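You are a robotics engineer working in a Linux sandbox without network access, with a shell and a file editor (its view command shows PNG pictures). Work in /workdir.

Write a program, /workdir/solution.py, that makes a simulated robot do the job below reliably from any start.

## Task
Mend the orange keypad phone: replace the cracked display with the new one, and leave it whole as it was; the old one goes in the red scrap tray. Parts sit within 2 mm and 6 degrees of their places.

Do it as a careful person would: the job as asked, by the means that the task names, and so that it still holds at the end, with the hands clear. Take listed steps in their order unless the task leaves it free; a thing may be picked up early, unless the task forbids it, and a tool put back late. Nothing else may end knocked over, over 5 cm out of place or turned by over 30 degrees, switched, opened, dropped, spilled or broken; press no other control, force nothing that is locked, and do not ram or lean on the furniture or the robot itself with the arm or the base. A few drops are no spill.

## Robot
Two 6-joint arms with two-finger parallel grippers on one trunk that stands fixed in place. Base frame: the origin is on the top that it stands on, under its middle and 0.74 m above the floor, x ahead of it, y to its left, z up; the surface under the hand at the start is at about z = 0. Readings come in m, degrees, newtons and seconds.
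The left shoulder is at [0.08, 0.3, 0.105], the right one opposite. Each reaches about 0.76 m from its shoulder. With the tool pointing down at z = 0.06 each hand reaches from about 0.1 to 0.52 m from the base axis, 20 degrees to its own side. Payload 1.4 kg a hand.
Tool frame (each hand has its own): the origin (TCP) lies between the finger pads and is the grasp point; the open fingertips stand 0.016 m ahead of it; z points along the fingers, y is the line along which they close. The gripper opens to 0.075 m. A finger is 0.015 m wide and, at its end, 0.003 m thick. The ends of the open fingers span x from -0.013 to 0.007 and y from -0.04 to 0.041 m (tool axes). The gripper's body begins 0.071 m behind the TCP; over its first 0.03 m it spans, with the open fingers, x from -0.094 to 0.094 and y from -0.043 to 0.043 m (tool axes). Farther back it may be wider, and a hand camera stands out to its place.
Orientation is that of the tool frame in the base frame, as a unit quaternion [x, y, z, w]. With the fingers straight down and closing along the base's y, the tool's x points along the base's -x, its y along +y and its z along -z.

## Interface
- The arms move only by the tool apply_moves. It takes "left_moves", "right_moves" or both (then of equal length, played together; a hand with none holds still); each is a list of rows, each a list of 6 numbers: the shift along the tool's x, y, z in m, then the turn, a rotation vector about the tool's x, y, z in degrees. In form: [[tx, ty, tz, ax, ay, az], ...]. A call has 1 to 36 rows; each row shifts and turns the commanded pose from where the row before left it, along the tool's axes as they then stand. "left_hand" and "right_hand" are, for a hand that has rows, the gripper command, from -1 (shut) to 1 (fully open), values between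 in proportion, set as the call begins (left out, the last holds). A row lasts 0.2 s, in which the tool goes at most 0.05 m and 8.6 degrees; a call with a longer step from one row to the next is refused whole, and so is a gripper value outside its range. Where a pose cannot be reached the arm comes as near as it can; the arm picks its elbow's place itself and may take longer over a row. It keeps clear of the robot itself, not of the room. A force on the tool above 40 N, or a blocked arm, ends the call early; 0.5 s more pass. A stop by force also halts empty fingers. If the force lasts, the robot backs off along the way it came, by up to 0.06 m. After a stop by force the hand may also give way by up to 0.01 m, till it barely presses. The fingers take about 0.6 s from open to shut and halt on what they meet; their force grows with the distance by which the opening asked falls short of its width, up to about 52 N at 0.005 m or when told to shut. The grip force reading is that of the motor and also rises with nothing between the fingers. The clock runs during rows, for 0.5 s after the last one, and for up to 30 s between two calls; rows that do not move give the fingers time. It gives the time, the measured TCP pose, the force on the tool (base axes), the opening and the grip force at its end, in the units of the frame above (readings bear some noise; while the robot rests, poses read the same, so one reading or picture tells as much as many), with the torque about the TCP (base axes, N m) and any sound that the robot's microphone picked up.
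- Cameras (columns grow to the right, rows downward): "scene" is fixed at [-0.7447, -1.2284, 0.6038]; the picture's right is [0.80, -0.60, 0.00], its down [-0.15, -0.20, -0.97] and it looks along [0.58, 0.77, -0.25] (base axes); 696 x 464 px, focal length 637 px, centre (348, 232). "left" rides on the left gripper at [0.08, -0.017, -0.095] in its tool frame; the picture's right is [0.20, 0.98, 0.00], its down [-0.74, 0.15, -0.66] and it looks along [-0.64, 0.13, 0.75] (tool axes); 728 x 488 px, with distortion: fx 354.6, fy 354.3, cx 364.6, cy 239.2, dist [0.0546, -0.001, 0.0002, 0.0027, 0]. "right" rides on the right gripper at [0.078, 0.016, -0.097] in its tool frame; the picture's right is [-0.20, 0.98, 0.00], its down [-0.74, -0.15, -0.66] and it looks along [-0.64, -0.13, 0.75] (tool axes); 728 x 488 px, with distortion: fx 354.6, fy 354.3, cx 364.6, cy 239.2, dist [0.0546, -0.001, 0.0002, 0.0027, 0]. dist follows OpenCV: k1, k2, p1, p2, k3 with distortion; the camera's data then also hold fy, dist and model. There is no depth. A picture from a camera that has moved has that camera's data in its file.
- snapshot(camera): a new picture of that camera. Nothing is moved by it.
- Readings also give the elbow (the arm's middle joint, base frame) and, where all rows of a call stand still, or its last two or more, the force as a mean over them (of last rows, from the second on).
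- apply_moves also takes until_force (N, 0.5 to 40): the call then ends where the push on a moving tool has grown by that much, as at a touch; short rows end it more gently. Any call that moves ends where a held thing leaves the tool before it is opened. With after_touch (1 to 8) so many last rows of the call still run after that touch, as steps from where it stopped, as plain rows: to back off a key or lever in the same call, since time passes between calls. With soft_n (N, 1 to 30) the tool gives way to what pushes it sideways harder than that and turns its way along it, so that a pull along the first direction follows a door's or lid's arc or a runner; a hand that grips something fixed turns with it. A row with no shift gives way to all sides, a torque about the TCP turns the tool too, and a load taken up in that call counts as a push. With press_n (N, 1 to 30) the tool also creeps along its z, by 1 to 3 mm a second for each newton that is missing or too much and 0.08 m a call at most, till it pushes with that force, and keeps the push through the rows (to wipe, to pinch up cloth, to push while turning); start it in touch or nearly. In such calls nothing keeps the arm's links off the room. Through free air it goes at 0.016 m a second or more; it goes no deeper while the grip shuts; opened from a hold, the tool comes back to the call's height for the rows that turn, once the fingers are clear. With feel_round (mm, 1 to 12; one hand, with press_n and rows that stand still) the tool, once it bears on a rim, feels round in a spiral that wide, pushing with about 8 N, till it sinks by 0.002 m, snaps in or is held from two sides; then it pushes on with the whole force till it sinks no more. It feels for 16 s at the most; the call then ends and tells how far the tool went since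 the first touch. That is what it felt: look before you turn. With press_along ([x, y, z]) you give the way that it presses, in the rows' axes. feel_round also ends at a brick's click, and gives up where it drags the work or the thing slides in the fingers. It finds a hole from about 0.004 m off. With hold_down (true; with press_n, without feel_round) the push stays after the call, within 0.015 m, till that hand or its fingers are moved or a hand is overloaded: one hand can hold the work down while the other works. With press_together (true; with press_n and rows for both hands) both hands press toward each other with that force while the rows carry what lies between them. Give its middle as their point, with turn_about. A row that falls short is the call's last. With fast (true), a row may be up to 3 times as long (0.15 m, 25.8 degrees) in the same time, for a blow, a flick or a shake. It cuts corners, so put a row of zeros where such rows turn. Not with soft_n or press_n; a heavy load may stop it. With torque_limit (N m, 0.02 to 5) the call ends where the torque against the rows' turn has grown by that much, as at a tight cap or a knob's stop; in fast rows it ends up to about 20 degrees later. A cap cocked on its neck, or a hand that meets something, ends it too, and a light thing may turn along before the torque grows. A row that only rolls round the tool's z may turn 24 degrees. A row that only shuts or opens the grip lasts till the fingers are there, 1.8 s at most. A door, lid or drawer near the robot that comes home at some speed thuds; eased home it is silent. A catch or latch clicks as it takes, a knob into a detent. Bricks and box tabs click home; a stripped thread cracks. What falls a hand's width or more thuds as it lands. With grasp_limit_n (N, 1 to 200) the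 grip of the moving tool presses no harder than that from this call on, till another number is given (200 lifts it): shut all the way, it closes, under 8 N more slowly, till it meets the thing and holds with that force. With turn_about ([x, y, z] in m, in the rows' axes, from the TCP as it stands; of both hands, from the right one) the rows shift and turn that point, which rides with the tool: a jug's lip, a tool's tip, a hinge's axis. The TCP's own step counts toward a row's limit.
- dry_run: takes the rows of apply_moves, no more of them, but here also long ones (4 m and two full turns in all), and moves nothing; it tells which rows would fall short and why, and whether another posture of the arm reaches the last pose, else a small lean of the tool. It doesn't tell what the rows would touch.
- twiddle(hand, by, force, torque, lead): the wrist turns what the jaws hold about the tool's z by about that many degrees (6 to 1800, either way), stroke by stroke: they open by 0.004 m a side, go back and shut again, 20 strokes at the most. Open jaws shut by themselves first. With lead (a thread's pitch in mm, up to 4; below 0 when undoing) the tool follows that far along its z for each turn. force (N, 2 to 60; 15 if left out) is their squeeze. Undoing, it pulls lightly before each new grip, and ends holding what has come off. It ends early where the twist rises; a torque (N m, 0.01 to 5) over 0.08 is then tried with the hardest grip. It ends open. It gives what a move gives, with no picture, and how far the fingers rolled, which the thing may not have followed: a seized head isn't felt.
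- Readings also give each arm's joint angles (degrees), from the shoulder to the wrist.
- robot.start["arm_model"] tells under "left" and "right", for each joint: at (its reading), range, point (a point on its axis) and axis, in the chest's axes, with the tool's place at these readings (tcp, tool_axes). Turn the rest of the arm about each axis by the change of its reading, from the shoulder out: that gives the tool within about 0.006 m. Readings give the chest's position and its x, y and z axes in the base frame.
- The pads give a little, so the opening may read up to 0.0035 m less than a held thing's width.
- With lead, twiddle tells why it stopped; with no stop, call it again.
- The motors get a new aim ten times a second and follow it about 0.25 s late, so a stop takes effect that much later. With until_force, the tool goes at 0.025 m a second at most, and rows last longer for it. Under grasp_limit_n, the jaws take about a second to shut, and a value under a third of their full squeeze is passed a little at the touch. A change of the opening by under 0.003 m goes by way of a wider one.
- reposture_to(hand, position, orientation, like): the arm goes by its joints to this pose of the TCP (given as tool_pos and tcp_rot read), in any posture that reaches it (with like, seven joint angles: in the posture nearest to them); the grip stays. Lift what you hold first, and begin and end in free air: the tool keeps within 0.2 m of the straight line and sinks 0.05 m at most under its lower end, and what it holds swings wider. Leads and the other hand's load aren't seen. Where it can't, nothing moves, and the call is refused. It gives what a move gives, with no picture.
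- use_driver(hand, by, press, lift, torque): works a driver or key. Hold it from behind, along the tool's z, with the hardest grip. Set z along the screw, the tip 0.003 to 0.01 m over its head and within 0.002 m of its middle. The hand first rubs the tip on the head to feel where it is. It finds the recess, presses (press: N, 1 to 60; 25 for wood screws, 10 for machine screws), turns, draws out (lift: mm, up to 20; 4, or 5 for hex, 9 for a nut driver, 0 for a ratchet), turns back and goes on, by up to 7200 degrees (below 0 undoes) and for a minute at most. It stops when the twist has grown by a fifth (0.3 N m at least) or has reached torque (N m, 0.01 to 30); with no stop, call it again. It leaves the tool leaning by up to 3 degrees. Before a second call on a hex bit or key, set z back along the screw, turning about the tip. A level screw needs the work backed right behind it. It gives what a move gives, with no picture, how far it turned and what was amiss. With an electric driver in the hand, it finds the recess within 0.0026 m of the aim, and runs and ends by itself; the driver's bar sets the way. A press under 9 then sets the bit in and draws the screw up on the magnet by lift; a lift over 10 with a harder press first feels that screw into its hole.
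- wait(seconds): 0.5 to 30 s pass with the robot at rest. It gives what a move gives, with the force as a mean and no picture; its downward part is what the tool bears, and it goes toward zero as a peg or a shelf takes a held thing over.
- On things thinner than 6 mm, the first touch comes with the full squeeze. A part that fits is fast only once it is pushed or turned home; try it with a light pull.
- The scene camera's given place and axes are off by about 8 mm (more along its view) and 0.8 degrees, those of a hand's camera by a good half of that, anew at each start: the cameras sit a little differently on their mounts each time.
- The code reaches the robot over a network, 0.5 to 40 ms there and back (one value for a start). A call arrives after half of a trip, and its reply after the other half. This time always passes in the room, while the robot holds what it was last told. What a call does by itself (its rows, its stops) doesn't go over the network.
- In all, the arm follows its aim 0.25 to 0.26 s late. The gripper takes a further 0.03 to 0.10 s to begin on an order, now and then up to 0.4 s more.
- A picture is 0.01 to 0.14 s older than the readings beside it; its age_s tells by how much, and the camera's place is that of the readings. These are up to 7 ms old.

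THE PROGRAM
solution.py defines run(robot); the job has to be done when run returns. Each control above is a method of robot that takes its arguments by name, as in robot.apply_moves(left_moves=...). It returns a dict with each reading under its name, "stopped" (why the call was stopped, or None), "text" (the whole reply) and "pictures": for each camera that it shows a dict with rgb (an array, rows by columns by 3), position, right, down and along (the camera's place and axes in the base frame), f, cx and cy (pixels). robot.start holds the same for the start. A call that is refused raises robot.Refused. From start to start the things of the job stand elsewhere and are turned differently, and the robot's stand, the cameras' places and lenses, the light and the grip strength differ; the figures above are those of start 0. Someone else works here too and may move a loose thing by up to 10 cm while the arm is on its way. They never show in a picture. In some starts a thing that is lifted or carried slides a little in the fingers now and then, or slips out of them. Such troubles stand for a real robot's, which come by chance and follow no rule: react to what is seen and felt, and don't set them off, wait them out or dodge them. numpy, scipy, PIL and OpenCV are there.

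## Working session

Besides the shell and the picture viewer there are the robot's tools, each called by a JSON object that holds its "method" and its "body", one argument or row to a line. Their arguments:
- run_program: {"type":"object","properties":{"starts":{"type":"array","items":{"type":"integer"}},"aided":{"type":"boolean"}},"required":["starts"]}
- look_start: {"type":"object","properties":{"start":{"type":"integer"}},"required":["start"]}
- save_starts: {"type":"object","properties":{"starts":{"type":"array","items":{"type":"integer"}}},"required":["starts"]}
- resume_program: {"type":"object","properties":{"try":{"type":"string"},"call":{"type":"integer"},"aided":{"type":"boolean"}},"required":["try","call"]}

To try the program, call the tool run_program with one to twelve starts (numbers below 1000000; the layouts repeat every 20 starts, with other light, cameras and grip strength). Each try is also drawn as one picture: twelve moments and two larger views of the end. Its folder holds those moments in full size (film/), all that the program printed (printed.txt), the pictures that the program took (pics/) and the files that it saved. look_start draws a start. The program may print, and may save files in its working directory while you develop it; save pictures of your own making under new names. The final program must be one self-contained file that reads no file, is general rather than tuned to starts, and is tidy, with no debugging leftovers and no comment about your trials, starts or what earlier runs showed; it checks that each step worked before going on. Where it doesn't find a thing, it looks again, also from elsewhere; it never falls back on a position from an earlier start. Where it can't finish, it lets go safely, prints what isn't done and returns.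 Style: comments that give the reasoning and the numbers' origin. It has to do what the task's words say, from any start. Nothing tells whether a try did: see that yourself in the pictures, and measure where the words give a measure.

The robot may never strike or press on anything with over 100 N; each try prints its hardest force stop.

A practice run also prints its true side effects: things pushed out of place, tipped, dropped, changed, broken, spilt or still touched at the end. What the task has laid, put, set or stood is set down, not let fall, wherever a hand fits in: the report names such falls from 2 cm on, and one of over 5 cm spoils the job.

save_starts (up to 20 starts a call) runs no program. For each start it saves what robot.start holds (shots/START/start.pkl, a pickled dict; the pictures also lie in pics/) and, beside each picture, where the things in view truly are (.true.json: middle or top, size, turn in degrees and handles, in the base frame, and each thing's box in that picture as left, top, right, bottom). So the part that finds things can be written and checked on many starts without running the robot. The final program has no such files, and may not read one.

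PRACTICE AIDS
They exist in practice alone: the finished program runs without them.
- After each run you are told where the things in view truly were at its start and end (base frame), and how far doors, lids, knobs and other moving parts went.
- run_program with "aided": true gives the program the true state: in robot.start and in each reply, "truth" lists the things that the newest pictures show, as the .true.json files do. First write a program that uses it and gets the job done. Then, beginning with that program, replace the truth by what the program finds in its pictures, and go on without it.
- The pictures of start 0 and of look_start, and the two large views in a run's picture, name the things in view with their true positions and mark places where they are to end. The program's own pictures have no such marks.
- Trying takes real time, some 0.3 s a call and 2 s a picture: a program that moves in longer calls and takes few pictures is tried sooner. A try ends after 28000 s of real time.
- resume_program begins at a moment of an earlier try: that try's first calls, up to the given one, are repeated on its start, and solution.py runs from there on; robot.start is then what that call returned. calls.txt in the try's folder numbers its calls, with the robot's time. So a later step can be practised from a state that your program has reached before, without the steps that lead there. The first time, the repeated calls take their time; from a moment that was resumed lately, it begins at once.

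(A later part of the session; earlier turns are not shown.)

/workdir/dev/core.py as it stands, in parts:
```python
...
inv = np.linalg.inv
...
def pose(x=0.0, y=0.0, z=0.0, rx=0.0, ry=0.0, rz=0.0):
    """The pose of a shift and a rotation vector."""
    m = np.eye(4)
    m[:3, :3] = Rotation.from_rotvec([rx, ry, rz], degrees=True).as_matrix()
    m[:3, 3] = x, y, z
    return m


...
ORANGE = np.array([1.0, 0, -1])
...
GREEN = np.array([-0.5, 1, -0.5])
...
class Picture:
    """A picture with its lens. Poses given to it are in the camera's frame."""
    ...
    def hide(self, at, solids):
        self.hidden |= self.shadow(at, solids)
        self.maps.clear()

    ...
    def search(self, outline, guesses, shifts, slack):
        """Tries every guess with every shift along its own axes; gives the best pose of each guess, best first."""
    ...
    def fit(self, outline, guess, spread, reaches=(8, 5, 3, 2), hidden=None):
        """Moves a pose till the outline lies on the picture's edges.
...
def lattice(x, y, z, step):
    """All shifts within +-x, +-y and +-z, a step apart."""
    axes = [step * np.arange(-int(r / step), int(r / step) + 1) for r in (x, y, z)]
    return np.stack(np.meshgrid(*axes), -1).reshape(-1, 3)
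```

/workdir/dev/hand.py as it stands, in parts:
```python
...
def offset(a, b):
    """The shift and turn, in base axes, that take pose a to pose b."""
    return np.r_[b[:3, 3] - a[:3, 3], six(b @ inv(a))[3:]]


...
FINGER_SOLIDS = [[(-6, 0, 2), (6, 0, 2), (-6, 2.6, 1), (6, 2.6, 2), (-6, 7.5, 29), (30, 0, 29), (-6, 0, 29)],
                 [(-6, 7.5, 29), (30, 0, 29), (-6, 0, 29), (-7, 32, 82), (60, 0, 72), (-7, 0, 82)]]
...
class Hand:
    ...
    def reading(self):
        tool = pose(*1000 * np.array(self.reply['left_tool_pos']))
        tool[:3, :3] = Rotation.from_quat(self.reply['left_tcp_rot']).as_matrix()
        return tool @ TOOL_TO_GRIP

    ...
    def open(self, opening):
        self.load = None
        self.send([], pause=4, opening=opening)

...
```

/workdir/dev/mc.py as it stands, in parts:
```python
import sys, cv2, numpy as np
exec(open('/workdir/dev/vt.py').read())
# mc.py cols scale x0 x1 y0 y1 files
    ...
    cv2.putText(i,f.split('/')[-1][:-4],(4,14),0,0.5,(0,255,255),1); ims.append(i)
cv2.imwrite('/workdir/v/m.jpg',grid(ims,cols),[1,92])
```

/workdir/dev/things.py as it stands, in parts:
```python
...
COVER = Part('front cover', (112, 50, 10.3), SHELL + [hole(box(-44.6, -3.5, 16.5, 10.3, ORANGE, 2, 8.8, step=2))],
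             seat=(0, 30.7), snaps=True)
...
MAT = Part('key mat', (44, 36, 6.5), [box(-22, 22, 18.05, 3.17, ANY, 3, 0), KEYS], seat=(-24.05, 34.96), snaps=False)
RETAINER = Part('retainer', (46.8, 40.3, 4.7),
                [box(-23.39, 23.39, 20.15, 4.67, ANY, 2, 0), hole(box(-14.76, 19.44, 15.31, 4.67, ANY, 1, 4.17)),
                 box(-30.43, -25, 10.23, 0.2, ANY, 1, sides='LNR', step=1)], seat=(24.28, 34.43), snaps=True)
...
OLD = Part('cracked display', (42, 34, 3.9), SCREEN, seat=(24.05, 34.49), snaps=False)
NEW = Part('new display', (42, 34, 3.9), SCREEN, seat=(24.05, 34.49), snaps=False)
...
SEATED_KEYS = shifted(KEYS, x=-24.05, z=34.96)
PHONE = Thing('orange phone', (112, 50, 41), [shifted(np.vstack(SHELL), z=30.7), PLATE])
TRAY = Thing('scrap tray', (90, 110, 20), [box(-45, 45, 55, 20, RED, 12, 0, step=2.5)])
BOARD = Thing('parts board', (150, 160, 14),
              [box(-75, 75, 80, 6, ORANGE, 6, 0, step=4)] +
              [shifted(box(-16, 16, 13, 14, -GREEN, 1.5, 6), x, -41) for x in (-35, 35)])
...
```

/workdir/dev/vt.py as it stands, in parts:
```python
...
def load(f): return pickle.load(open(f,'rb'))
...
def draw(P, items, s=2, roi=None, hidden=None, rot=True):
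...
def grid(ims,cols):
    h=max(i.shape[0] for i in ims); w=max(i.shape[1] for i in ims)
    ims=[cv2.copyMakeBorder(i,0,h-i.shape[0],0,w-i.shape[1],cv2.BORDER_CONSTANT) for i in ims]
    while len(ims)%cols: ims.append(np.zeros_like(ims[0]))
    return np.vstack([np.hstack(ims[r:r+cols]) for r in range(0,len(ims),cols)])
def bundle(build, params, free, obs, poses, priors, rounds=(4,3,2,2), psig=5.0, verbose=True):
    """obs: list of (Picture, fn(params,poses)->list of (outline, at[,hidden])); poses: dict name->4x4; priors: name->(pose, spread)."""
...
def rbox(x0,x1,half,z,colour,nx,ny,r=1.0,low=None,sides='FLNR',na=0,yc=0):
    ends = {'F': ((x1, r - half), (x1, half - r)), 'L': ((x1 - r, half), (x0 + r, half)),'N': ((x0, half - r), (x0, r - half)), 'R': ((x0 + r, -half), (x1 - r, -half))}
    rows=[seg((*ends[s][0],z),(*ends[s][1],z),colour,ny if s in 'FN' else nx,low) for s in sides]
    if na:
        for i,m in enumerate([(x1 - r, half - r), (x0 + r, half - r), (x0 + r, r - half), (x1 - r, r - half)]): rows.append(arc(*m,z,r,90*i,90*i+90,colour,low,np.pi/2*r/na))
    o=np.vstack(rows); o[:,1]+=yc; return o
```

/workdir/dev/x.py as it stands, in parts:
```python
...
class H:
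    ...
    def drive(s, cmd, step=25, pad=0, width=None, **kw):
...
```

```bash
cd /workdir; cat runs/017*/log.txt | cut -c1-200
```

```text
  p1 measure orange phone 0.74/0.59 guess [250.6 191.   -0.    4. ] [250.3 187.8  -3.6  -0.4   3.7   0.9] hand [-55.4 109.2 115.3   0.3  -3.7  -0.8]
  p1 measure orange phone 0.51/0.41 guess [ 253.  188.   -0. -180.] None hand None
  p1 measure orange phone 0.38/0.27 guess [200.8 188.   -0.    4. ] None hand None
  p1 measure orange phone 0.52/0.35 guess [ 300.  191.   -0. -180.] None hand None
  p2 measure orange phone 0.94/0.85 guess [250.3 187.8  -3.6   0.9] [250.6 197.1   0.2   1.1   4.2   0.6] hand [-24.7  -5.8  88.3  -1.2  -3.7   0.2]
  p3 measure parts board 0.69/0.60 guess [ -2.3 163.4  -2.6   3.5] [  0.2 162.2  -1.6   0.9  -0.6  -0.2] hand [ -29.5 -157.9  116.8   -0.7    0.6   -0.4]
  p3 measure parts board 0.49/0.45 guess [  0.2  82.1  -2.6 179.5] None hand None
  p3 measure parts board 0.47/0.43 guess [ -2.  162.1  -2.6 179.5] None hand None
  p3 measure parts board 0.38/0.34 guess [  1.  156.8  -2.6  91.5] None hand None
  p3 measure scrap tray 0.98/0.84 guess [  70.6 -153.4   -2.6   -2.5] [  75.7 -152.3   -5.9   -0.     0.5   -0.3] hand [-108.4  154.2  117.3    0.2   -0.5   -0.2]
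  p3 measure scrap tray 0.98/0.84 guess [  75.6 -148.2   -2.6   13.5] [  75.5 -152.2   -5.8    0.1    0.5   -0.2] hand [-108.1  154.4  117.     0.2   -0.5   -0.3]
  p3 measure scrap tray 0.53/0.49 guess [ 18.5 171.3  -2.6  -2.5] None hand None
  p3 measure scrap tray 0.47/0.42 guess [  63.5 -161.6   -2.6   85.5] None hand None
  p3 measure new display 0.53/0.53 guess [37.9 -5.9  4.4 91.5] None hand None
  p3 measure new display 0.22/0.22 guess [  7.6   9.7   4.4 -92.5] None hand None
  p3 measure new display 0.34/0.34 guess [  41.4   12.5    4.4 -100.5] None hand None
  p3 measure new display 0.41/0.41 guess [ 5.9 -2.   4.4 91.5] None hand None
  p4 measure new display 0.41/0.41 guess [ 7.9 -3.7  4.4 91.5] None hand None
  p4 measure new display 0.37/0.37 guess [  41.4   12.5    4.4 -100.5] None hand None
  p4 measure new display 0.38/0.38 guess [39.9 -4.5  4.4 99.5] None hand None
  p4 measure new display 0.36/0.36 guess [  7.6   9.7   4.4 -92.5] None hand None
  p5 measure new display 0.28/0.28 guess [24.6 -4.   4.4 99.5] None hand None
  p5 measure new display 0.31/0.31 guess [ 52.4  11.1   4.4 -84.5] None hand None
  p5 measure new display 0.35/0.35 guess [  29.1   11.8    4.4 -100.5] None hand None
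  p5 measure new display 0.29/0.29 guess [51.9 -4.3  4.4 91.5] None hand None
  p6 measure new display 0.91/0.91 guess [-89.6 -93.4   4.4 -20.5] [-91.5 -90.1  12.3  -0.4  -0.5 -16.7] hand [-52.1  77.6 101.3   0.2   0.5  15.8]
  p6 measure new display 0.60/0.60 guess [-86.4 -95.5   4.4 163.5] None hand None
  p6 measure new display 0.39/0.39 guess [-85.5 -93.    4.4  75.5] None hand None
  p6 measure new display 0.39/0.39 guess [ -85.7  -92.1    4.4 -108.5] None hand None
bias [ 0.1 -0.9 -0.2 -3.1  0.9 -0. ] phone [271.5 190.9   2.6   0.    0.    0.5] eye [-81.7 -16.4 108.9  93.8 114.8  43.4]
bring t=32 real=42 front cover parts board
  p7 measure front cover 0.90/0.90 guess [ 0.   0.  30.7  0. ] [ 0.3  0.5 30.7  0.2 -0.1  0.2] hand [-3.3 -0.4 20.2 -0.1  0.5 -0.2]
  p7 phone 0.97/0.72 rest [-0.1 -0.1 -0.2 -0.1  0.  -0.1]
pick t=38 real=47 front cover
  p8 measure front cover 0.88/0.88 guess [-0.  -0.  30.8 -0. ] [ 0.1 -0.3 30.8 -0.2  0.  -0.1] hand [ 0.3  0.3  1.2  0.2 -0.   0. ]
  shut 48.5
  p9 held 0.98/0.81 [-0.4  0.  -1.2 -0.1 -0.1 -0.1]
set_down t=47 real=56 parts board
  p10 held 0.88/0.74 [-0.2  0.1 -1.6  0.  -0.2 -0.1]
  p10 measure parts board 0.79/0.54 guess [ -0.6 164.5  -1.2  -0.3] [  1.2 161.1   1.8   3.2  -0.4   0.4] hand [-18.   56.2  43.5  -3.    0.9  -0.4]
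let_go t=56 real=66
  p11 measure front cover 0.97/0.97 guess [-15.1 212.    7.5   0.1] [-15.7 212.4   5.8   1.1   0.5   0.4] hand [-1.3  0.9 45.3 -0.8 -0.4 -0.1]
bring t=62 real=72 key mat parts board
  p12 measure key mat 0.97/0.66 guess [-25.    2.3  35.3  -0.1] [-24.9  -0.5  35.2  -0.1  -0.2  -0.3] hand [-1.   4.9 15.8  0.   0.5  0.3]
  p12 phone 0.88/0.68 rest [ 0.3  0.1 -0.1 -0.1  0.   0.1]
pick t=65 real=76 key mat
  p13 measure key mat 0.99/0.63 guess [-24.2  -0.1  35.2  -0. ] [-23.9  -0.5  35.2  -0.2  -1.   -0.2] hand [-0.6  0.6  0.9  0.   0.7  0.2]
  shut 34.8
  p14 held 0.92/0.45 [ 0.8  0.  -0.8 -0.  -0.3 -0.2]
set_down t=73 real=85 parts board
  p15 held 0.91/0.45 [ 1.   0.  -1.  -0.1 -0.7 -0.1]
  p15 measure parts board 0.67/0.42 guess [  2.7 160.2   1.5  -0.3] None hand None
  p16 held 0.90/0.44 [ 0.9  0.  -0.9 -0.  -0.4 -0.1]
  p16 measure parts board 0.72/0.51 guess [  6.8 162.1  -2.5  -5.3] [  3.1 160.5   1.3   3.5  -0.8   0.4] hand [ 0.3  1.4 45.4 -3.5  0.6 -1.6]
  p16 measure parts board 0.58/0.35 guess [  1.8  78.5  -2.5 178.7] None hand None
  p16 measure parts board 0.55/0.27 guess [ -1.2 155.2  -2.5  90.7] None hand None
  p16 measure parts board 0.53/0.28 guess [ 74.6 161.4  -2.5   2.7] None hand None
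  p17 held 0.90/0.44 [ 0.9  0.  -0.9 -0.  -0.6 -0.1]
  p17 measure parts board 0.67/0.42 guess [  3.1 160.5   1.3   0.4] None hand None
  p18 held 0.95/0.47 [ 0.9  0.  -0.9 -0.  -0.5 -0.2]
  p18 measure parts board 0.72/0.45 guess [  1.7 162.   -2.5   2.7] [  4.5 161.3  -4.5   0.6  -1.8   0.3] hand [-38.5 -39.1  51.1  -0.7   2.   -1.4]
  p18 measure parts board 0.62/0.34 guess [  4.8 155.3  -2.5  90.7] [  8.2 156.4  -5.8   1.3   2.7  89.8] hand [-35.9  45.6  48.2  -1.1  -2.5 -90.9]
  p18 measure parts board 0.40/0.31 guess [  2.  172.5  -2.5 178.7] None hand None
  p18 measure parts board 0.36/0.26 guess [  5.4 171.6  -2.5 -93.3] None hand None
  p19 held 0.89/0.44 [ 0.9  0.  -0.9 -0.1 -0.6 -0.2]
  p19 measure parts board 0.71/0.44 guess [  4.5 161.3  -4.5   0.3] [  4.6 160.6  -4.8   0.9  -2.2   0.2] hand [-35.5 -39.7  54.3  -0.8   3.   -0.1]
let_go t=94 real=116
  p20 measure key mat 0.99/0.68 guess [-31.2 118.7  14.1   0.1] [-33.4 118.3  14.    0.5   0.    0.3] hand [ 1.5  0.3 37.2 -0.2  0.  -0.3]
pick t=100 real=122 key mat
  p21 measure key mat 0.94/0.60 guess [-33.4 118.3  14.    0.3] [-33.1 117.8  13.9   0.2  -0.5   0.1] hand [ 0.   0.2  1.3  0.1  0.6 -0.2]
  shut 34.8
  p22 held 0.91/0.47 [-0.2  0.  -0.9  0.7 -0.5 -0.4]
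set_down t=108 real=130 parts board
  p23 held 0.90/0.46 [-0.2  0.  -0.9  0.9 -0.6 -0.3]
  p23 measure parts board 0.72/0.45 guess [  4.6 160.6  -4.8   0.2] [  4.4 161.   -4.6   0.7  -2.2   0.4] hand [-34.1 -41.2  53.3  -0.8   3.1   0.1]
let_go t=113 real=135
  p24 measure key mat 0.99/0.63 guess [-31.4 120.1  14.1   0.3] [-32.2 120.4  13.9   0.5   0.1   0.5] hand [ 0.9 -0.4 37.3 -0.5 -0.   0. ]
pick t=119 real=141 key mat
  p25 measure key mat 0.92/0.59 guess [-32.2 120.4  13.9   0.5] [-31.6 121.   14.    0.3  -0.6   0.5] hand [-0.2 -0.7  1.   0.1  0.7  0.1]
  shut 34.8
  p26 held 0.86/0.42 [ 0.3  0.2 -0.2 -1.5 -0.5  0.6]
set_down t=127 real=149 parts board
  p27 held 0.87/0.43 [ 0.2  0.1  0.  -2.3 -0.8  0.5]
  p27 measure parts board 0.75/0.47 guess [  4.4 161.   -4.6   0.4] [  4.9 160.2  -4.    0.2  -3.6  -0. ] hand [-33.7 -40.7  52.8   1.1   4.4  -0.2]
let_go t=133 real=157
  p28 measure key mat 0.96/0.65 guess [-30.2 119.1  14.6   0.1] [-31.  119.1  13.8   0.5  -0.3  -0.4] hand [-0.2  0.7 38.  -0.2  0.2  0.2]
pick t=139 real=163 key mat
  p29 measure key mat 0.90/0.58 guess [-31.  119.1  13.8  -0.4] [-30.5 119.   14.1   0.2  -0.8  -0.5] hand [-0.3  0.2  0.8  0.3  0.3  0.3]
  shut 34.8
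  p30 held 0.93/0.45 [ 0.5 -0.   0.3  0.5 -0.4 -0.5]
set_down t=148 real=174 parts board
  p31 held 0.90/0.45 [ 0.6  0.   0.1  0.9 -0.4 -0.4]
  p31 measure parts board 0.74/0.47 guess [  4.9 160.2  -4.   -0. ] [  4.6 160.9  -4.3   0.2  -3.6   0.3] hand [-33.1 -41.7  53.8  -0.5   4.2  -0. ]
let_go t=154 real=182
TROUBLE the key mat does not stay where it is put | t 157.6 stopped None heard None hand [-28.5 118.1  29.6  -0.1  -3.    0.5]
recover t=158 real=185
bring t=160 real=188 key mat parts board
  p32 measure key mat 0.96/0.61 guess [-29.  120.   14.7   0.4] [-30.5 120.8  13.7   0.6  -0.4   0.6] hand [ 2.6 -0.8 41.4 -0.5  0.6 -0. ]
pick t=163 real=191 key mat
  p33 measure key mat 0.92/0.58 guess [-30.5 120.8  13.7   0.6] [-30.2 119.9  13.7   0.2  -0.8   0.5] hand [-0.3  0.4  1.2  0.2  0.5  0.1]
  shut 34.8
  p34 held 0.91/0.46 [-0.3 -0.2  0.4  1.4 -0.5 -0.9]
set_down t=174 real=204 parts board
  p35 held 0.92/0.47 [-0.2 -0.1  0.4  2.6 -0.5 -0.8]
  p35 measure parts board 0.73/0.47 guess [  4.6 160.9  -4.3   0.3] [  4.2 160.7  -4.1   0.1  -3.5   0.2] hand [-30.9 -41.4  54.   -1.    4.2   0.9]
let_go t=188 real=220
  p36 measure key mat 0.93/0.59 guess [-30.  120.2  17.6   0.4] [-29.7 120.7  13.6   0.6  -0.6   0.7] hand [ 1.9 -1.2 50.5 -0.5  0.7 -0.2]
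bring t=194 real=226 retainer parts board
  p37 measure retainer 0.93/0.93 guess [22.9  1.1 34.5 -0.8] [24.4 -1.2 34.5 -0.  -0.5  0. ] hand [-1.5  3.6 30.3  0.3  0.7 -0.9]
  p37 phone 0.97/0.72 rest [ 0.3  0.4 -0.1 -0.   0.2  0.1]
pick t=197 real=230 retainer
  p38 measure retainer 0.91/0.91 guess [24.4 -0.  34.3  0. ] [24.8 -0.2 34.4 -0.3 -0.4 -0. ] hand [-0.3 -0.4 11.3  0.3  0.2  0.1]
  p39 measure retainer 0.90/0.90 guess [24.8 -0.2 34.4 -0. ] [24.8  0.3 34.3 -0.1 -0.5  0.1] hand [-0.5 -0.3 10.3  0.2  0.2  0.1]
  p40 measure retainer 0.91/0.91 guess [24.8  0.3 34.3  0.1] [25.   0.6 34.4 -0.2 -0.4  0.2] hand [ 0.1 -0.4 10.5  0.2  0.1 -0. ]
  p41 measure retainer 0.90/0.90 guess [25.   0.6 34.4  0.2] [24.8  0.2 34.6 -0.1 -0.4  0.1] hand [-0.   0.6 10.9  0.2  0.1 -0. ]
  p42 measure retainer 0.90/0.90 guess [24.8  0.2 34.6  0.1] [24.7 -0.2 34.4 -0.2 -0.5  0. ] hand [ 0.5  0.1 10.4  0.2  0.2  0.1]
TROUBLE the fingers shut to 0 mm, not on the retainer | t 249.6 stopped None heard None hand [24.3  0.3 44.3  0.  -0.3  0.2]
recover t=250 real=281
bring t=252 real=283 retainer parts board
  p43 measure retainer 0.92/0.92 guess [24.7 -0.2 34.4  0. ] [24.4  0.5 34.4 -0.1 -0.1  0. ] hand [ 1.2 -1.4 30.9  0.3 -0.   0.1]
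  p43 phone 0.97/0.69 rest [ 0.2 -0.1 -0.1 -0.   0.1  0. ]
pick t=254 real=287 retainer
  p44 measure retainer 0.90/0.90 guess [24.4  0.  34.3  0. ] [24.9  0.1 34.2 -0.2 -0.6  0.1] hand [-0.3  0.1 11.3  0.3  0.2  0.1]
  p45 measure retainer 0.91/0.91 guess [24.9  0.1 34.2  0.1] [24.6 -0.2 34.2 -0.3 -0.5  0. ] hand [-0.7  0.4 10.2  0.3  0.3 -0. ]
  p46 measure retainer 0.90/0.90 guess [24.6 -0.2 34.2  0. ] [24.9 -0.2 34.2 -0.2 -0.5  0.1] hand [ 0.3 -0.  10.4  0.2  0.2 -0.1]
  p47 measure retainer 0.90/0.90 guess [24.9 -0.2 34.2  0.1] [24.9  0.3 34.4 -0.2 -0.5  0.1] hand [ 0.6 -0.2 10.8  0.2  0.1  0. ]
  p48 measure retainer 0.90/0.90 guess [24.9  0.3 34.4  0.1] [24.8  0.2 34.3 -0.1 -0.5  0.1] hand [ 0.2  0.1 10.4  0.1  0.1 -0.1]
TROUBLE the fingers shut to 0 mm, not on the retainer | t 307.1 stopped None heard None hand [25.2  0.5 44.9 -0.  -0.4  0. ]
recover t=307 real=339
bring t=310 real=341 retainer parts board
  p49 measure retainer 0.92/0.92 guess [24.8  0.2 34.3  0.1] [24.8  0.6 34.6 -0.2 -0.2  0.1] hand [ 0.9 -0.1 30.   0.4  0.6 -0.2]
  p49 phone 0.96/0.69 rest [-0.2 -0.5 -0.2  0.   0.  -0. ]
pick t=312 real=345 retainer
  p50 measure retainer 0.91/0.91 guess [24.4  0.  34.3 -0. ] [24.5 -0.6 34.  -0.1 -0.6  0. ] hand [ 0.1  0.6 11.4  0.2  0.4 -0.2]
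  p51 measure retainer 0.90/0.90 guess [24.5 -0.6 34.   0. ] [24.2 -0.9 33.9 -0.  -0.5 -0. ] hand [ 1.3 -0.1 10.8 -0.1 -0.   0. ]
  p52 measure retainer 0.90/0.90 guess [24.2 -0.9 33.9 -0. ] [24.2 -1.2 34.1 -0.1 -0.6 -0.1] hand [ 0.3  0.1 10.3  0.1  0.2  0.1]
  p53 measure retainer 0.90/0.90 guess [24.2 -1.2 34.1 -0.1] [24.1 -1.4 34.  -0.  -0.6 -0.1] hand [ 0.2  0.  10.3  0.   0.2  0.2]
  p54 measure retainer 0.91/0.91 guess [24.1 -1.4 34.  -0.1] [24.1 -1.4 34.  -0.1 -0.6 -0.1] hand [ 0.1 -0.1 10.2  0.1  0.2  0.2]
TROUBLE the fingers shut to 0 mm, not on the retainer | t 364.7 stopped None heard None hand [22.9 -1.1 44.   0.1 -0.2  0. ]
recover t=365 real=394
bring t=367 real=396 retainer parts board
  p55 measure retainer 0.94/0.94 guess [24.1 -1.4 34.  -0.1] [24.  -0.9 34.2 -0.2 -0.3 -0. ] hand [ 1.3 -1.  31.2  0.4  0.3  0.1]
  p55 phone 0.96/0.69 rest [ 0.2  0.4 -0.1  0.   0.1  0. ]
pick t=369 real=400 retainer
  p56 measure retainer 0.91/0.91 guess [24.4  0.  34.3  0. ] [24.4 -0.3 34.1 -0.2 -0.4 -0. ] hand [ 0.5 -0.6 10.6  0.2  0.2  0.1]
  p57 measure retainer 0.90/0.90 guess [24.4 -0.3 34.1 -0. ] [24.6  0.1 34.2 -0.1 -0.5  0. ] hand [-0.1 -0.3 10.4  0.2  0.3 -0. ]
  p58 measure retainer 0.90/0.90 guess [24.6  0.1 34.2  0. ] [24.8  0.3 34.1 -0.1 -0.5  0.1] hand [ 0.3 -0.3 10.6  0.2  0.2 -0.1]
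  p59 measure retainer 0.90/0.90 guess [24.8  0.3 34.1  0.1] [24.9  0.2 34.2 -0.2 -0.5  0.1] hand [-0.2  0.1 10.3  0.2  0.2 -0.1]
  p60 measure retainer 0.90/0.90 guess [24.9  0.2 34.2  0.1] [24.7  0.1 34.4 -0.  -0.4  0. ] hand [ 1.  -0.4 10.9  0.1  0.1 -0.1]
TROUBLE the fingers shut to 0 mm, not on the retainer | t 422.1 stopped None heard None hand [25.6 -0.5 45.3  0.1 -0.3  0. ]
recover t=422 real=452
bring t=425 real=454 retainer parts board
  p61 measure retainer 0.93/0.93 guess [24.7  0.1 34.4  0. ] [24.5  0.3 34.1  0.  -0.2  0.1] hand [ 1.4 -0.6 29.5  0.2  0.4  0. ]
  p61 phone 0.96/0.68 rest [-0.   0.1  0.1  0.   0.1 -0.1]
pick t=427 real=458 retainer
  p62 measure retainer 0.91/0.91 guess [24.4  0.  34.3  0. ] [24.4 -0.1 34.4 -0.1 -0.5 -0. ] hand [ 0.1 -0.  11.4  0.3  0.4  0. ]
  p63 measure retainer 0.90/0.90 guess [24.4 -0.1 34.4 -0. ] [24.4 -0.1 34.4 -0.  -0.5 -0. ] hand [ 0.1  0.  11.4  0.2  0.4  0. ]
  p64 measure retainer 0.91/0.91 guess [24.4 -0.1 34.4 -0. ] [24.4 -0.2 34.4 -0.1 -0.5 -0.1] hand [ 0.1  0.  11.4  0.3  0.4  0.1]
  p65 measure retainer 0.90/0.90 guess [24.4 -0.2 34.4 -0.1] [24.4 -0.1 34.4 -0.1 -0.5 -0.1] hand [-0.3  0.1 11.1  0.1 -0.   0.1]
  p66 measure retainer 0.92/0.92 guess [24.4 -0.1 34.4 -0.1] [24.8 -0.3 34.4 -0.1 -0.5 -0.1] hand [ 0.2 -0.  10.8  0.1 -0.1  0.1]
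TROUBLE the fingers shut to 0 mm, not on the retainer | t 480.0 stopped None heard None hand [23.4  0.  45.1 -0.1 -0.3  0.1]
recover t=480 real=502
bring t=482 real=503 retainer parts board
  p67 measure retainer 0.94/0.94 guess [24.8 -0.3 34.4 -0.1] [24.1 -0.1 34.5 -0.1 -0.3  0. ] hand [ 1.7 -0.7 31.5  0.3  0.4  0.1]
  p67 phone 0.97/0.69 rest [ 0.2  0.2 -0.   0.   0.  -0. ]
pick t=484 real=506 retainer
  p68 measure retainer 0.91/0.91 guess [24.4  0.  34.3  0. ] [24.7 -0.2 34.3 -0.1 -0.6 -0.1] hand [-1.4  0.7 10.9  0.1  0.4  0.1]
  p69 measure retainer 0.92/0.92 guess [24.7 -0.2 34.3 -0.1] [24.7 -0.3 34.3 -0.1 -0.5 -0.1] hand [ 0.1 -0.1 11.1  0.1  0.2  0.2]
  p70 measure retainer 0.89/0.89 guess [24.7 -0.3 34.3 -0.1] [24.7 -0.2 34.3 -0.2 -0.5 -0.1] hand [-0.  -0.1 11.   0.2  0.2  0.2]
  p71 measure retainer 0.90/0.90 guess [24.7 -0.2 34.3 -0.1] [24.7  0.1 34.2 -0.1 -0.5  0.1] hand [ 0.1 -0.2 11.   0.2  0.2  0.1]
  p72 measure retainer 0.91/0.91 guess [24.7  0.1 34.2  0.1] [24.8  0.2 34.1 -0.1 -0.4  0. ] hand [ 0.4 -0.1 10.7  0.1  0.1  0. ]
TROUBLE the fingers shut to 0 mm, not on the retainer | t 537.5 stopped None heard None hand [25.   0.1 44.9  0.1 -0.4 -0.1]
recover t=538 real=542
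bring t=540 real=543 retainer parts board
  p73 measure retainer 0.93/0.93 guess [24.8  0.2 34.1  0. ] [24.4  0.3 34.3 -0.2 -0.1  0.1] hand [ 2.8 -0.6 30.   0.4  0.5 -0.1]
  p73 phone 0.97/0.68 rest [ 0.  -0.1  0.   0.1 -0.  -0.1]
pick t=542 real=546 retainer
  p74 measure retainer 0.91/0.91 guess [24.3  0.  34.4  0. ] [24.7 -0.6 34.5 -0.2 -0.6 -0.1] hand [-1.   0.9 11.3  0.3  0.3  0.1]
  p75 measure retainer 0.90/0.90 guess [24.7 -0.6 34.5 -0.1] [24.5 -0.5 34.4  0.1 -0.5 -0.2] hand [ 0.5  0.1 11.6 -0.2 -0.1  0.2]
  p76 measure retainer 0.90/0.90 guess [24.5 -0.5 34.4 -0.2] [24.5 -0.2 34.3 -0.1 -0.5 -0.1] hand [ 0.3 -0.2 11.3  0.2  0.2  0.1]
  p77 measure retainer 0.92/0.92 guess [24.5 -0.2 34.3 -0.1] [24.5 -0.3 34.4  0.  -0.5 -0.1] hand [ 0.1 -0.  11.1  0.1  0.2  0.2]
  p78 measure retainer 0.90/0.90 guess [24.5 -0.3 34.4 -0.1] [24.5 -0.4 34.5 -0.  -0.6 -0.1] hand [-0.1  0.1 11.5  0.1  0.3  0.1]
TROUBLE the fingers shut to 0 mm, not on the retainer | t 595.2 stopped None heard None hand [24.4 -0.2 45.9  0.1 -0.3 -0. ]
recover t=595 real=583
bring t=598 real=585 retainer parts board
  p79 measure retainer 0.95/0.95 guess [24.5 -0.4 34.5 -0.1] [24.5 -0.  34.5  0.  -0.4 -0.1] hand [ 2.3 -0.9 32.   0.2  0.4  0.1]
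  p79 phone 0.98/0.69 rest [ 0.   0.  -0.2 -0.   0.1 -0. ]
pick t=600 real=587 retainer
  p80 measure retainer 0.90/0.90 guess [24.4  0.  34.3 -0. ] [24.6 -0.2 34.2 -0.1 -0.3  0. ] hand [-0.1  0.2 12.8  0.   0.1  0.1]
  p81 measure retainer 0.91/0.91 guess [24.6 -0.2 34.2  0. ] [24.8 -0.3 34.  -0.1 -0.4 -0. ] hand [ 0.   0.1 12.   0.2  0.2  0.2]
  p82 measure retainer 0.91/0.91 guess [24.8 -0.3 34.  -0. ] [24.8 -0.3 34.  -0.2 -0.4 -0.1] hand [ 0.1 -0.  11.5  0.2  0.2  0.3]
  p83 measure retainer 0.90/0.90 guess [24.8 -0.3 34.  -0.1] [24.7 -0.3 34.  -0.1 -0.4 -0. ] hand [ 0.1 -0.1 11.5  0.1  0.2  0.2]
  p84 measure retainer 0.92/0.92 guess [24.7 -0.3 34.  -0. ] [24.6 -0.2 34.  -0.1 -0.4 -0.1] hand [ 0.4 -0.2 11.1  0.1  0.2  0.2]
TROUBLE the fingers shut to 0 mm, not on the retainer | t 652.5 stopped None heard None hand [24.9 -0.6 45.1  0.  -0.3 -0.2]
recover t=652 real=626
```

```bash
cd /workdir; cat > dev/off.py <<'E'
# offline access to dbg pickles
exec(open('/workdir/dev/core.py').read()); exec(open('/workdir/dev/things.py').read()); exec(open('/workdir/dev/hand.py').read()); exec(open('/workdir/dev/job.py').read()); exec(open('/workdir/dev/vt.py').read())
TH={t.name:t for t in (COVER,MAT,RETAINER,OLD,NEW,PHONE,TRAY,BOARD)}
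def rd(run): return glob.glob('/workdir/runs/%s*'%run)[0]
def get(run,n,hide=True):
    d=load(rd(run)+'/p%03d.pkl'%n); d['pic']['rgb']=cv2.imdecode(d['png'],1)[...,::-1]; P=Picture(d['pic']); d['world']=d['eye']@inv(d['at'])
    if hide:
        P.hide(d['eye'],[(np.array(s)+[0,d['w']/2,0])*[1,k,1] for s in FINGER_SOLIDS for k in (-1,1)])
        if d['load']: P.hide(d['eye']@d['held'],TH[d['load']].solids)
    return P,d
def show(run,ns,cols=3,s=0.75,roi=None):
    ims=[]
    for n in ns:
        r=run
        if isinstance(n,tuple): r,n=n
        P,d=get(r,n); im=draw(P,[],s,roi); cv2.putText(im,'%s p%d'%(r,n),(4,14),0,0.5,(0,255,255),1); ims.append(im)
    cv2.imwrite('/workdir/v/m.jpg',grid(ims,cols),[1,88])
E
python3 - <<'E'
exec(open('dev/off.py').read())
q=dict(L=75,W=80,r=6,z=6,low=0,x1=-35,x2=35,y=-41,pl=16,pw=13,pz=14)
def model(q):
    return np.vstack([rbox(-q['L'],q['L'],q['W'],q['z'],ORANGE,30,30,8,q['low'])]+[rbox(x-q['pl'],x+q['pl'],q['pw'],q['pz'],-GREEN,14,12,2,q['z'],yc=q['y']) for x in (q['x1'],q['x2'])])
obs=[];poses={};pri={}
for n in (3,4,5,7,11,15,16,37):
    P,d=get('017',n); W=d['world']@d['where']['orange phone']
    if n in(3,4,5,7): W=P.fit(np.vstack([PHONE.outline,SEATED_KEYS]),W,(5,5,5,2,2,2),(8,6,4,3,2))[0]
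    for nm in ('front cover','key mat'):
        if n>7 and nm in d['where']: P.hide(d['world']@d['where'][nm],TH[nm].solids)
    g=W@pose(0,160,0); 
    if n>7: g=P.search(BOARD.outline,[g],lattice(6,6,3,1),1)[0]
    poses[n]=g; pri[n]=(g,(.5,.5,.5,.2,.2,.2) if n<8 else (3,3,3,1,1,1)); obs.append((P,lambda q,ps,n=n:[(model(q),ps[n])]))
q,poses=bundle(None,q,[k for k in q if k!='r'],obs,poses,pri,rounds=(6,4,3,2,2),psig=2)
cv2.imwrite('v/m.jpg',grid([draw(P,fn(q,poses),1.1) for P,fn in [obs[i] for i in (0,3,5,6)]],2),[1,88])
E
cp solution.py dev/keep.py; cat dev/old/core.py dev/old/hand.py dev/old/x.py > solution.py; cat >> solution.py <<'E'
def run(robot):
    h = H(robot); h.drive(pose(300,300,100)); h.drive(pose(170,280,100), width=30); h.drive(pose(170,280,20))
    for z in (-4,-7,-10,-13,-16,-20):
        for n in (1,3):
            h.drive(pose(170,280,z), step=3, pad=1)
            for i in range(n-1): h.drive(h.cmd, pad=1)
            a = offset(h.reading(), h.cmd)[:3]; F = h.rep['left_wrist_force']; ex = [k for k in h.rep if not k.startswith(('left','right','chest'))]
            h.drive(pose(170,280,20), step=5, pad=1); print(z, n, 'lag', a, F, 'after', offset(h.reading(), h.cmd)[:3], ex[3:]); 
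            if abs(offset(h.reading(), h.cmd)[2]) > 3: h.cmd = h.reading()
E
```

```text
reach 6 n 1202 median 0.122 in 0.99
reach 4 n 1196 median 0.111 in 0.982
reach 3 n 1196 median 0.115 in 0.981
reach 2 n 1196 median 0.111 in 0.985
reach 2 n 1196 median 0.111 in 0.982
L=74.73(0.07) W=79.52(0.08) z=5.95(0.18) low=0.16(0.21) x1=-35.93(0.06) x2=36.07(0.07) y=-41.91(0.07) pl=15.91(0.04) pw=12.94(0.04) pz=13.73(0.19)
```

View /workdir/v/m.jpg

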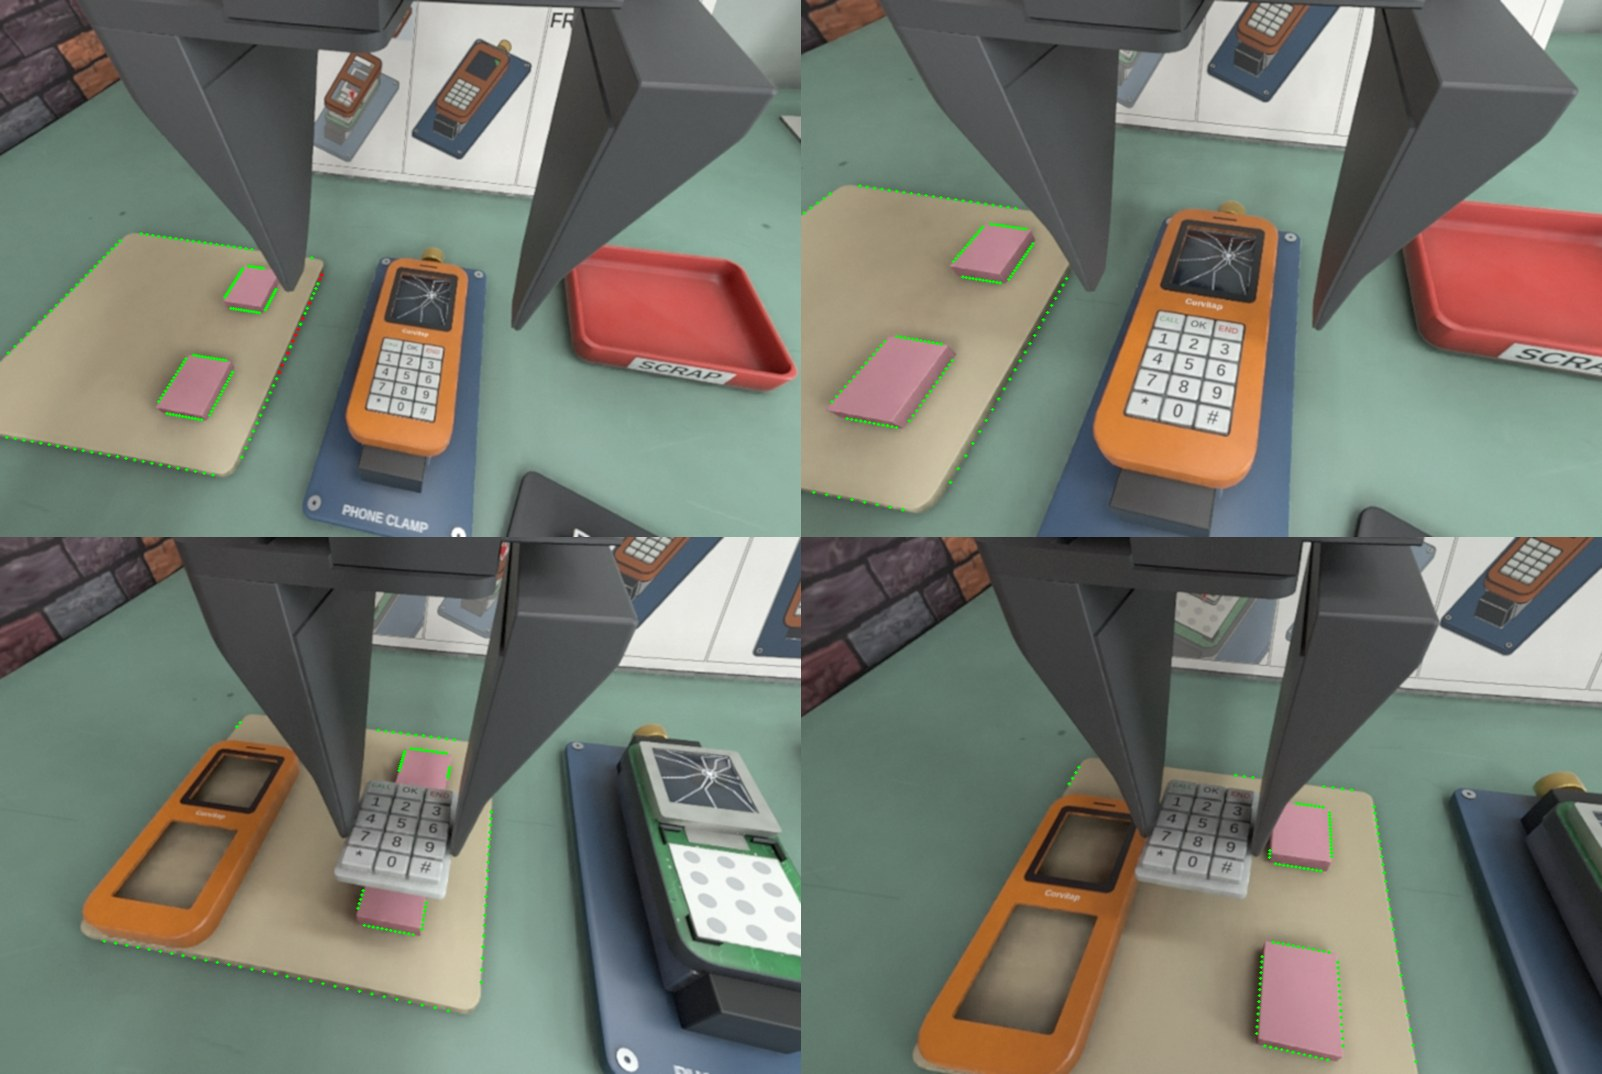

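{"method": "run_program", "body": {
  "starts": [2]
}}

```text
start 2: the program ran to its end; ended at 37 s after 39 calls; force stops 0; side effects: none; picture: runs/018_start2/film.png
truly, at the start (base frame, m): new display middle [0.165, 0.096, 0.016], turned -107.0 degrees; white key mat middle [0.234, 0.188, 0.038], turned -90.0 degrees; green keypad phone body middle [0.258, 0.188, 0.031], turned -90.0 degrees; orange front cover middle [0.258, 0.188, 0.036], turned -90.0 degrees; cracked display middle [0.282, 0.188, 0.036], turned -90.0 degrees; scrap tray top [0.328, 0.038, 0.004], turned -90.0 degrees; phone rebuild leaflet middle [0.527, -0.352, 0.133], turned -90.0 degrees; keypad phone leaflet middle [0.538, 0.23, 0.133], turned -90.0 degrees; stripped grey chassis middle [0.273, -0.352, 0.027], turned -90.0 degrees; beige parts board middle [0.258, 0.348, 0.007], turned -90.0 degrees; teal logic board middle [0.313, -0.141, 0.016], turned -90.0 degrees; white parts board middle [0.273, -0.187, 0.007], turned -90.0 degrees; square camera module middle [0.259, -0.179, 0.018], turned -90.0 degrees; blue earphone socket middle [0.259, -0.131, 0.017], turned -90.0 degrees; green port board middle [0.213, -0.145, 0.016], turned -90.0 degrees; grey parts board middle [0.273, -0.517, 0.009], turned -90.0 degrees
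truly, at the end (base frame, m): new display middle [0.165, 0.096, 0.016], turned -107.0 degrees; white key mat middle [0.234, 0.188, 0.038], turned -90.0 degrees; green keypad phone body middle [0.258, 0.188, 0.031], turned -90.0 degrees; orange front cover middle [0.258, 0.188, 0.036], turned -90.0 degrees; cracked display middle [0.282, 0.188, 0.036], turned -90.0 degrees; scrap tray top [0.328, 0.038, 0.004], turned -90.0 degrees; beige parts board middle [0.258, 0.348, 0.007], turned -90.0 degrees; phone rebuild leaflet middle [0.527, -0.352, 0.133], turned -90.0 degrees; stripped grey chassis middle [0.273, -0.352, 0.027], turned -90.0 degrees; black spares board middle [0.165, 0.096, 0.007], turned -107.0 degrees; teal logic board middle [0.313, -0.141, 0.016], turned -90.0 degrees; white parts board middle [0.273, -0.187, 0.007], turned -90.0 degrees; square camera module middle [0.259, -0.179, 0.018], turned -90.0 degrees; blue earphone socket middle [0.259, -0.131, 0.017], turned -90.0 degrees; green port board middle [0.213, -0.145, 0.016], turned -90.0 degrees; grey parts board middle [0.273, -0.517, 0.009], turned -90.0 degrees
 (row 1: the arm would meet the robot's body; short by 0.005 m and 0.0 degrees)")]
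-10 3 lag [0.  0.  0.1] [-0.6, -0.3, 0.9] after [0. 0. 0.] ['pictures']
   ! None [('left hand out of reach, approached as far as the arm can', "row 1 (row 1: the arm would meet the robot's body; short by 0.003 m and 0.0 degrees)")]
   ! None [('left hand out of reach, approached as far as the arm can', "row 1 (row 1: the arm would meet the robot's body; short by 0.005 m and 0.0 degrees)")]
-13 1 lag [0. 0. 0.] [0.4, 0.4, 0.9] after [0. 0. 0.] ['pictures']
   ! None [('left hand out of reach, approached as far as the arm can', "row 3 (row 3: the arm would meet the robot's body; short by 0.003 m and 0.0 degrees)")]
   ! None [('left hand out of reach, approached as far as the arm can', "row 1 (row 1: the arm would meet the robot's body; short by 0.005 m and 0.0 degrees)")]
-13 3 lag [0.1 0.  0. ] [0.7, -0.3, 0.0] after [0. 0. 0.] ['pictures']
   ! None [('left hand out of reach, approached as far as the arm can', "row 3 (row 3: the arm would meet the robot's body; short by 0.003 m and 0.0 degrees)")]
   ! None [('left hand out of reach, approached as far as the arm can', "row 1 (row 1: the arm would meet the robot's body; short by 0.005 m and 0.0 degrees)")]
-16 1 lag [0. 0. 0.] [0.8, -0.4, 1.5] after [0. 0. 0.] ['pictures']
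   ! None [('left hand out of reach, approached as far as the arm can', "row 1 (row 1: the arm would meet the robot's body; short by 0.003 m and 0.0 degrees)")]
   ! None [('left hand out of reach, approached as far as the arm can', "row 1 (row 1: the arm would meet the robot's body; short by 0.005 m and 0.0 degrees)")]
-16 3 lag [0. 0. 0.] [0.3, 0.6, 0.1] after [0. 0. 0.] ['pictures']
   ! None [('left hand out of reach, approached as far as the arm can', "row 1 (row 1: the arm would meet the robot's body; short by 0.003 m and 0.0 degrees)")]
   ! None [('left hand out of reach, approached as far as the arm can', "row 1 (row 1: the arm would meet the robot's body; short by 0.005 m and 0.0 degrees)")]
-20 1 lag [0. 0. 0.] [-0.1, 0.1, 1.3] after [0. 0. 0.] ['pictures']
   ! None [('left hand out of reach, approached as far as the arm can', "row 7 (row 7: the arm would meet the robot's body; short by 0.003 m and 0.0 degrees)")]
   ! None [('left hand out of reach, approached as far as the arm can', "row 1 (row 1: the arm would meet the robot's body; short by 0.005 m and 0.0 degrees)")]
-20 3 lag [0.  0.  0.1] [-0.1, -0.7, 0.2] after [0. 0. 0.] ['pictures']
```

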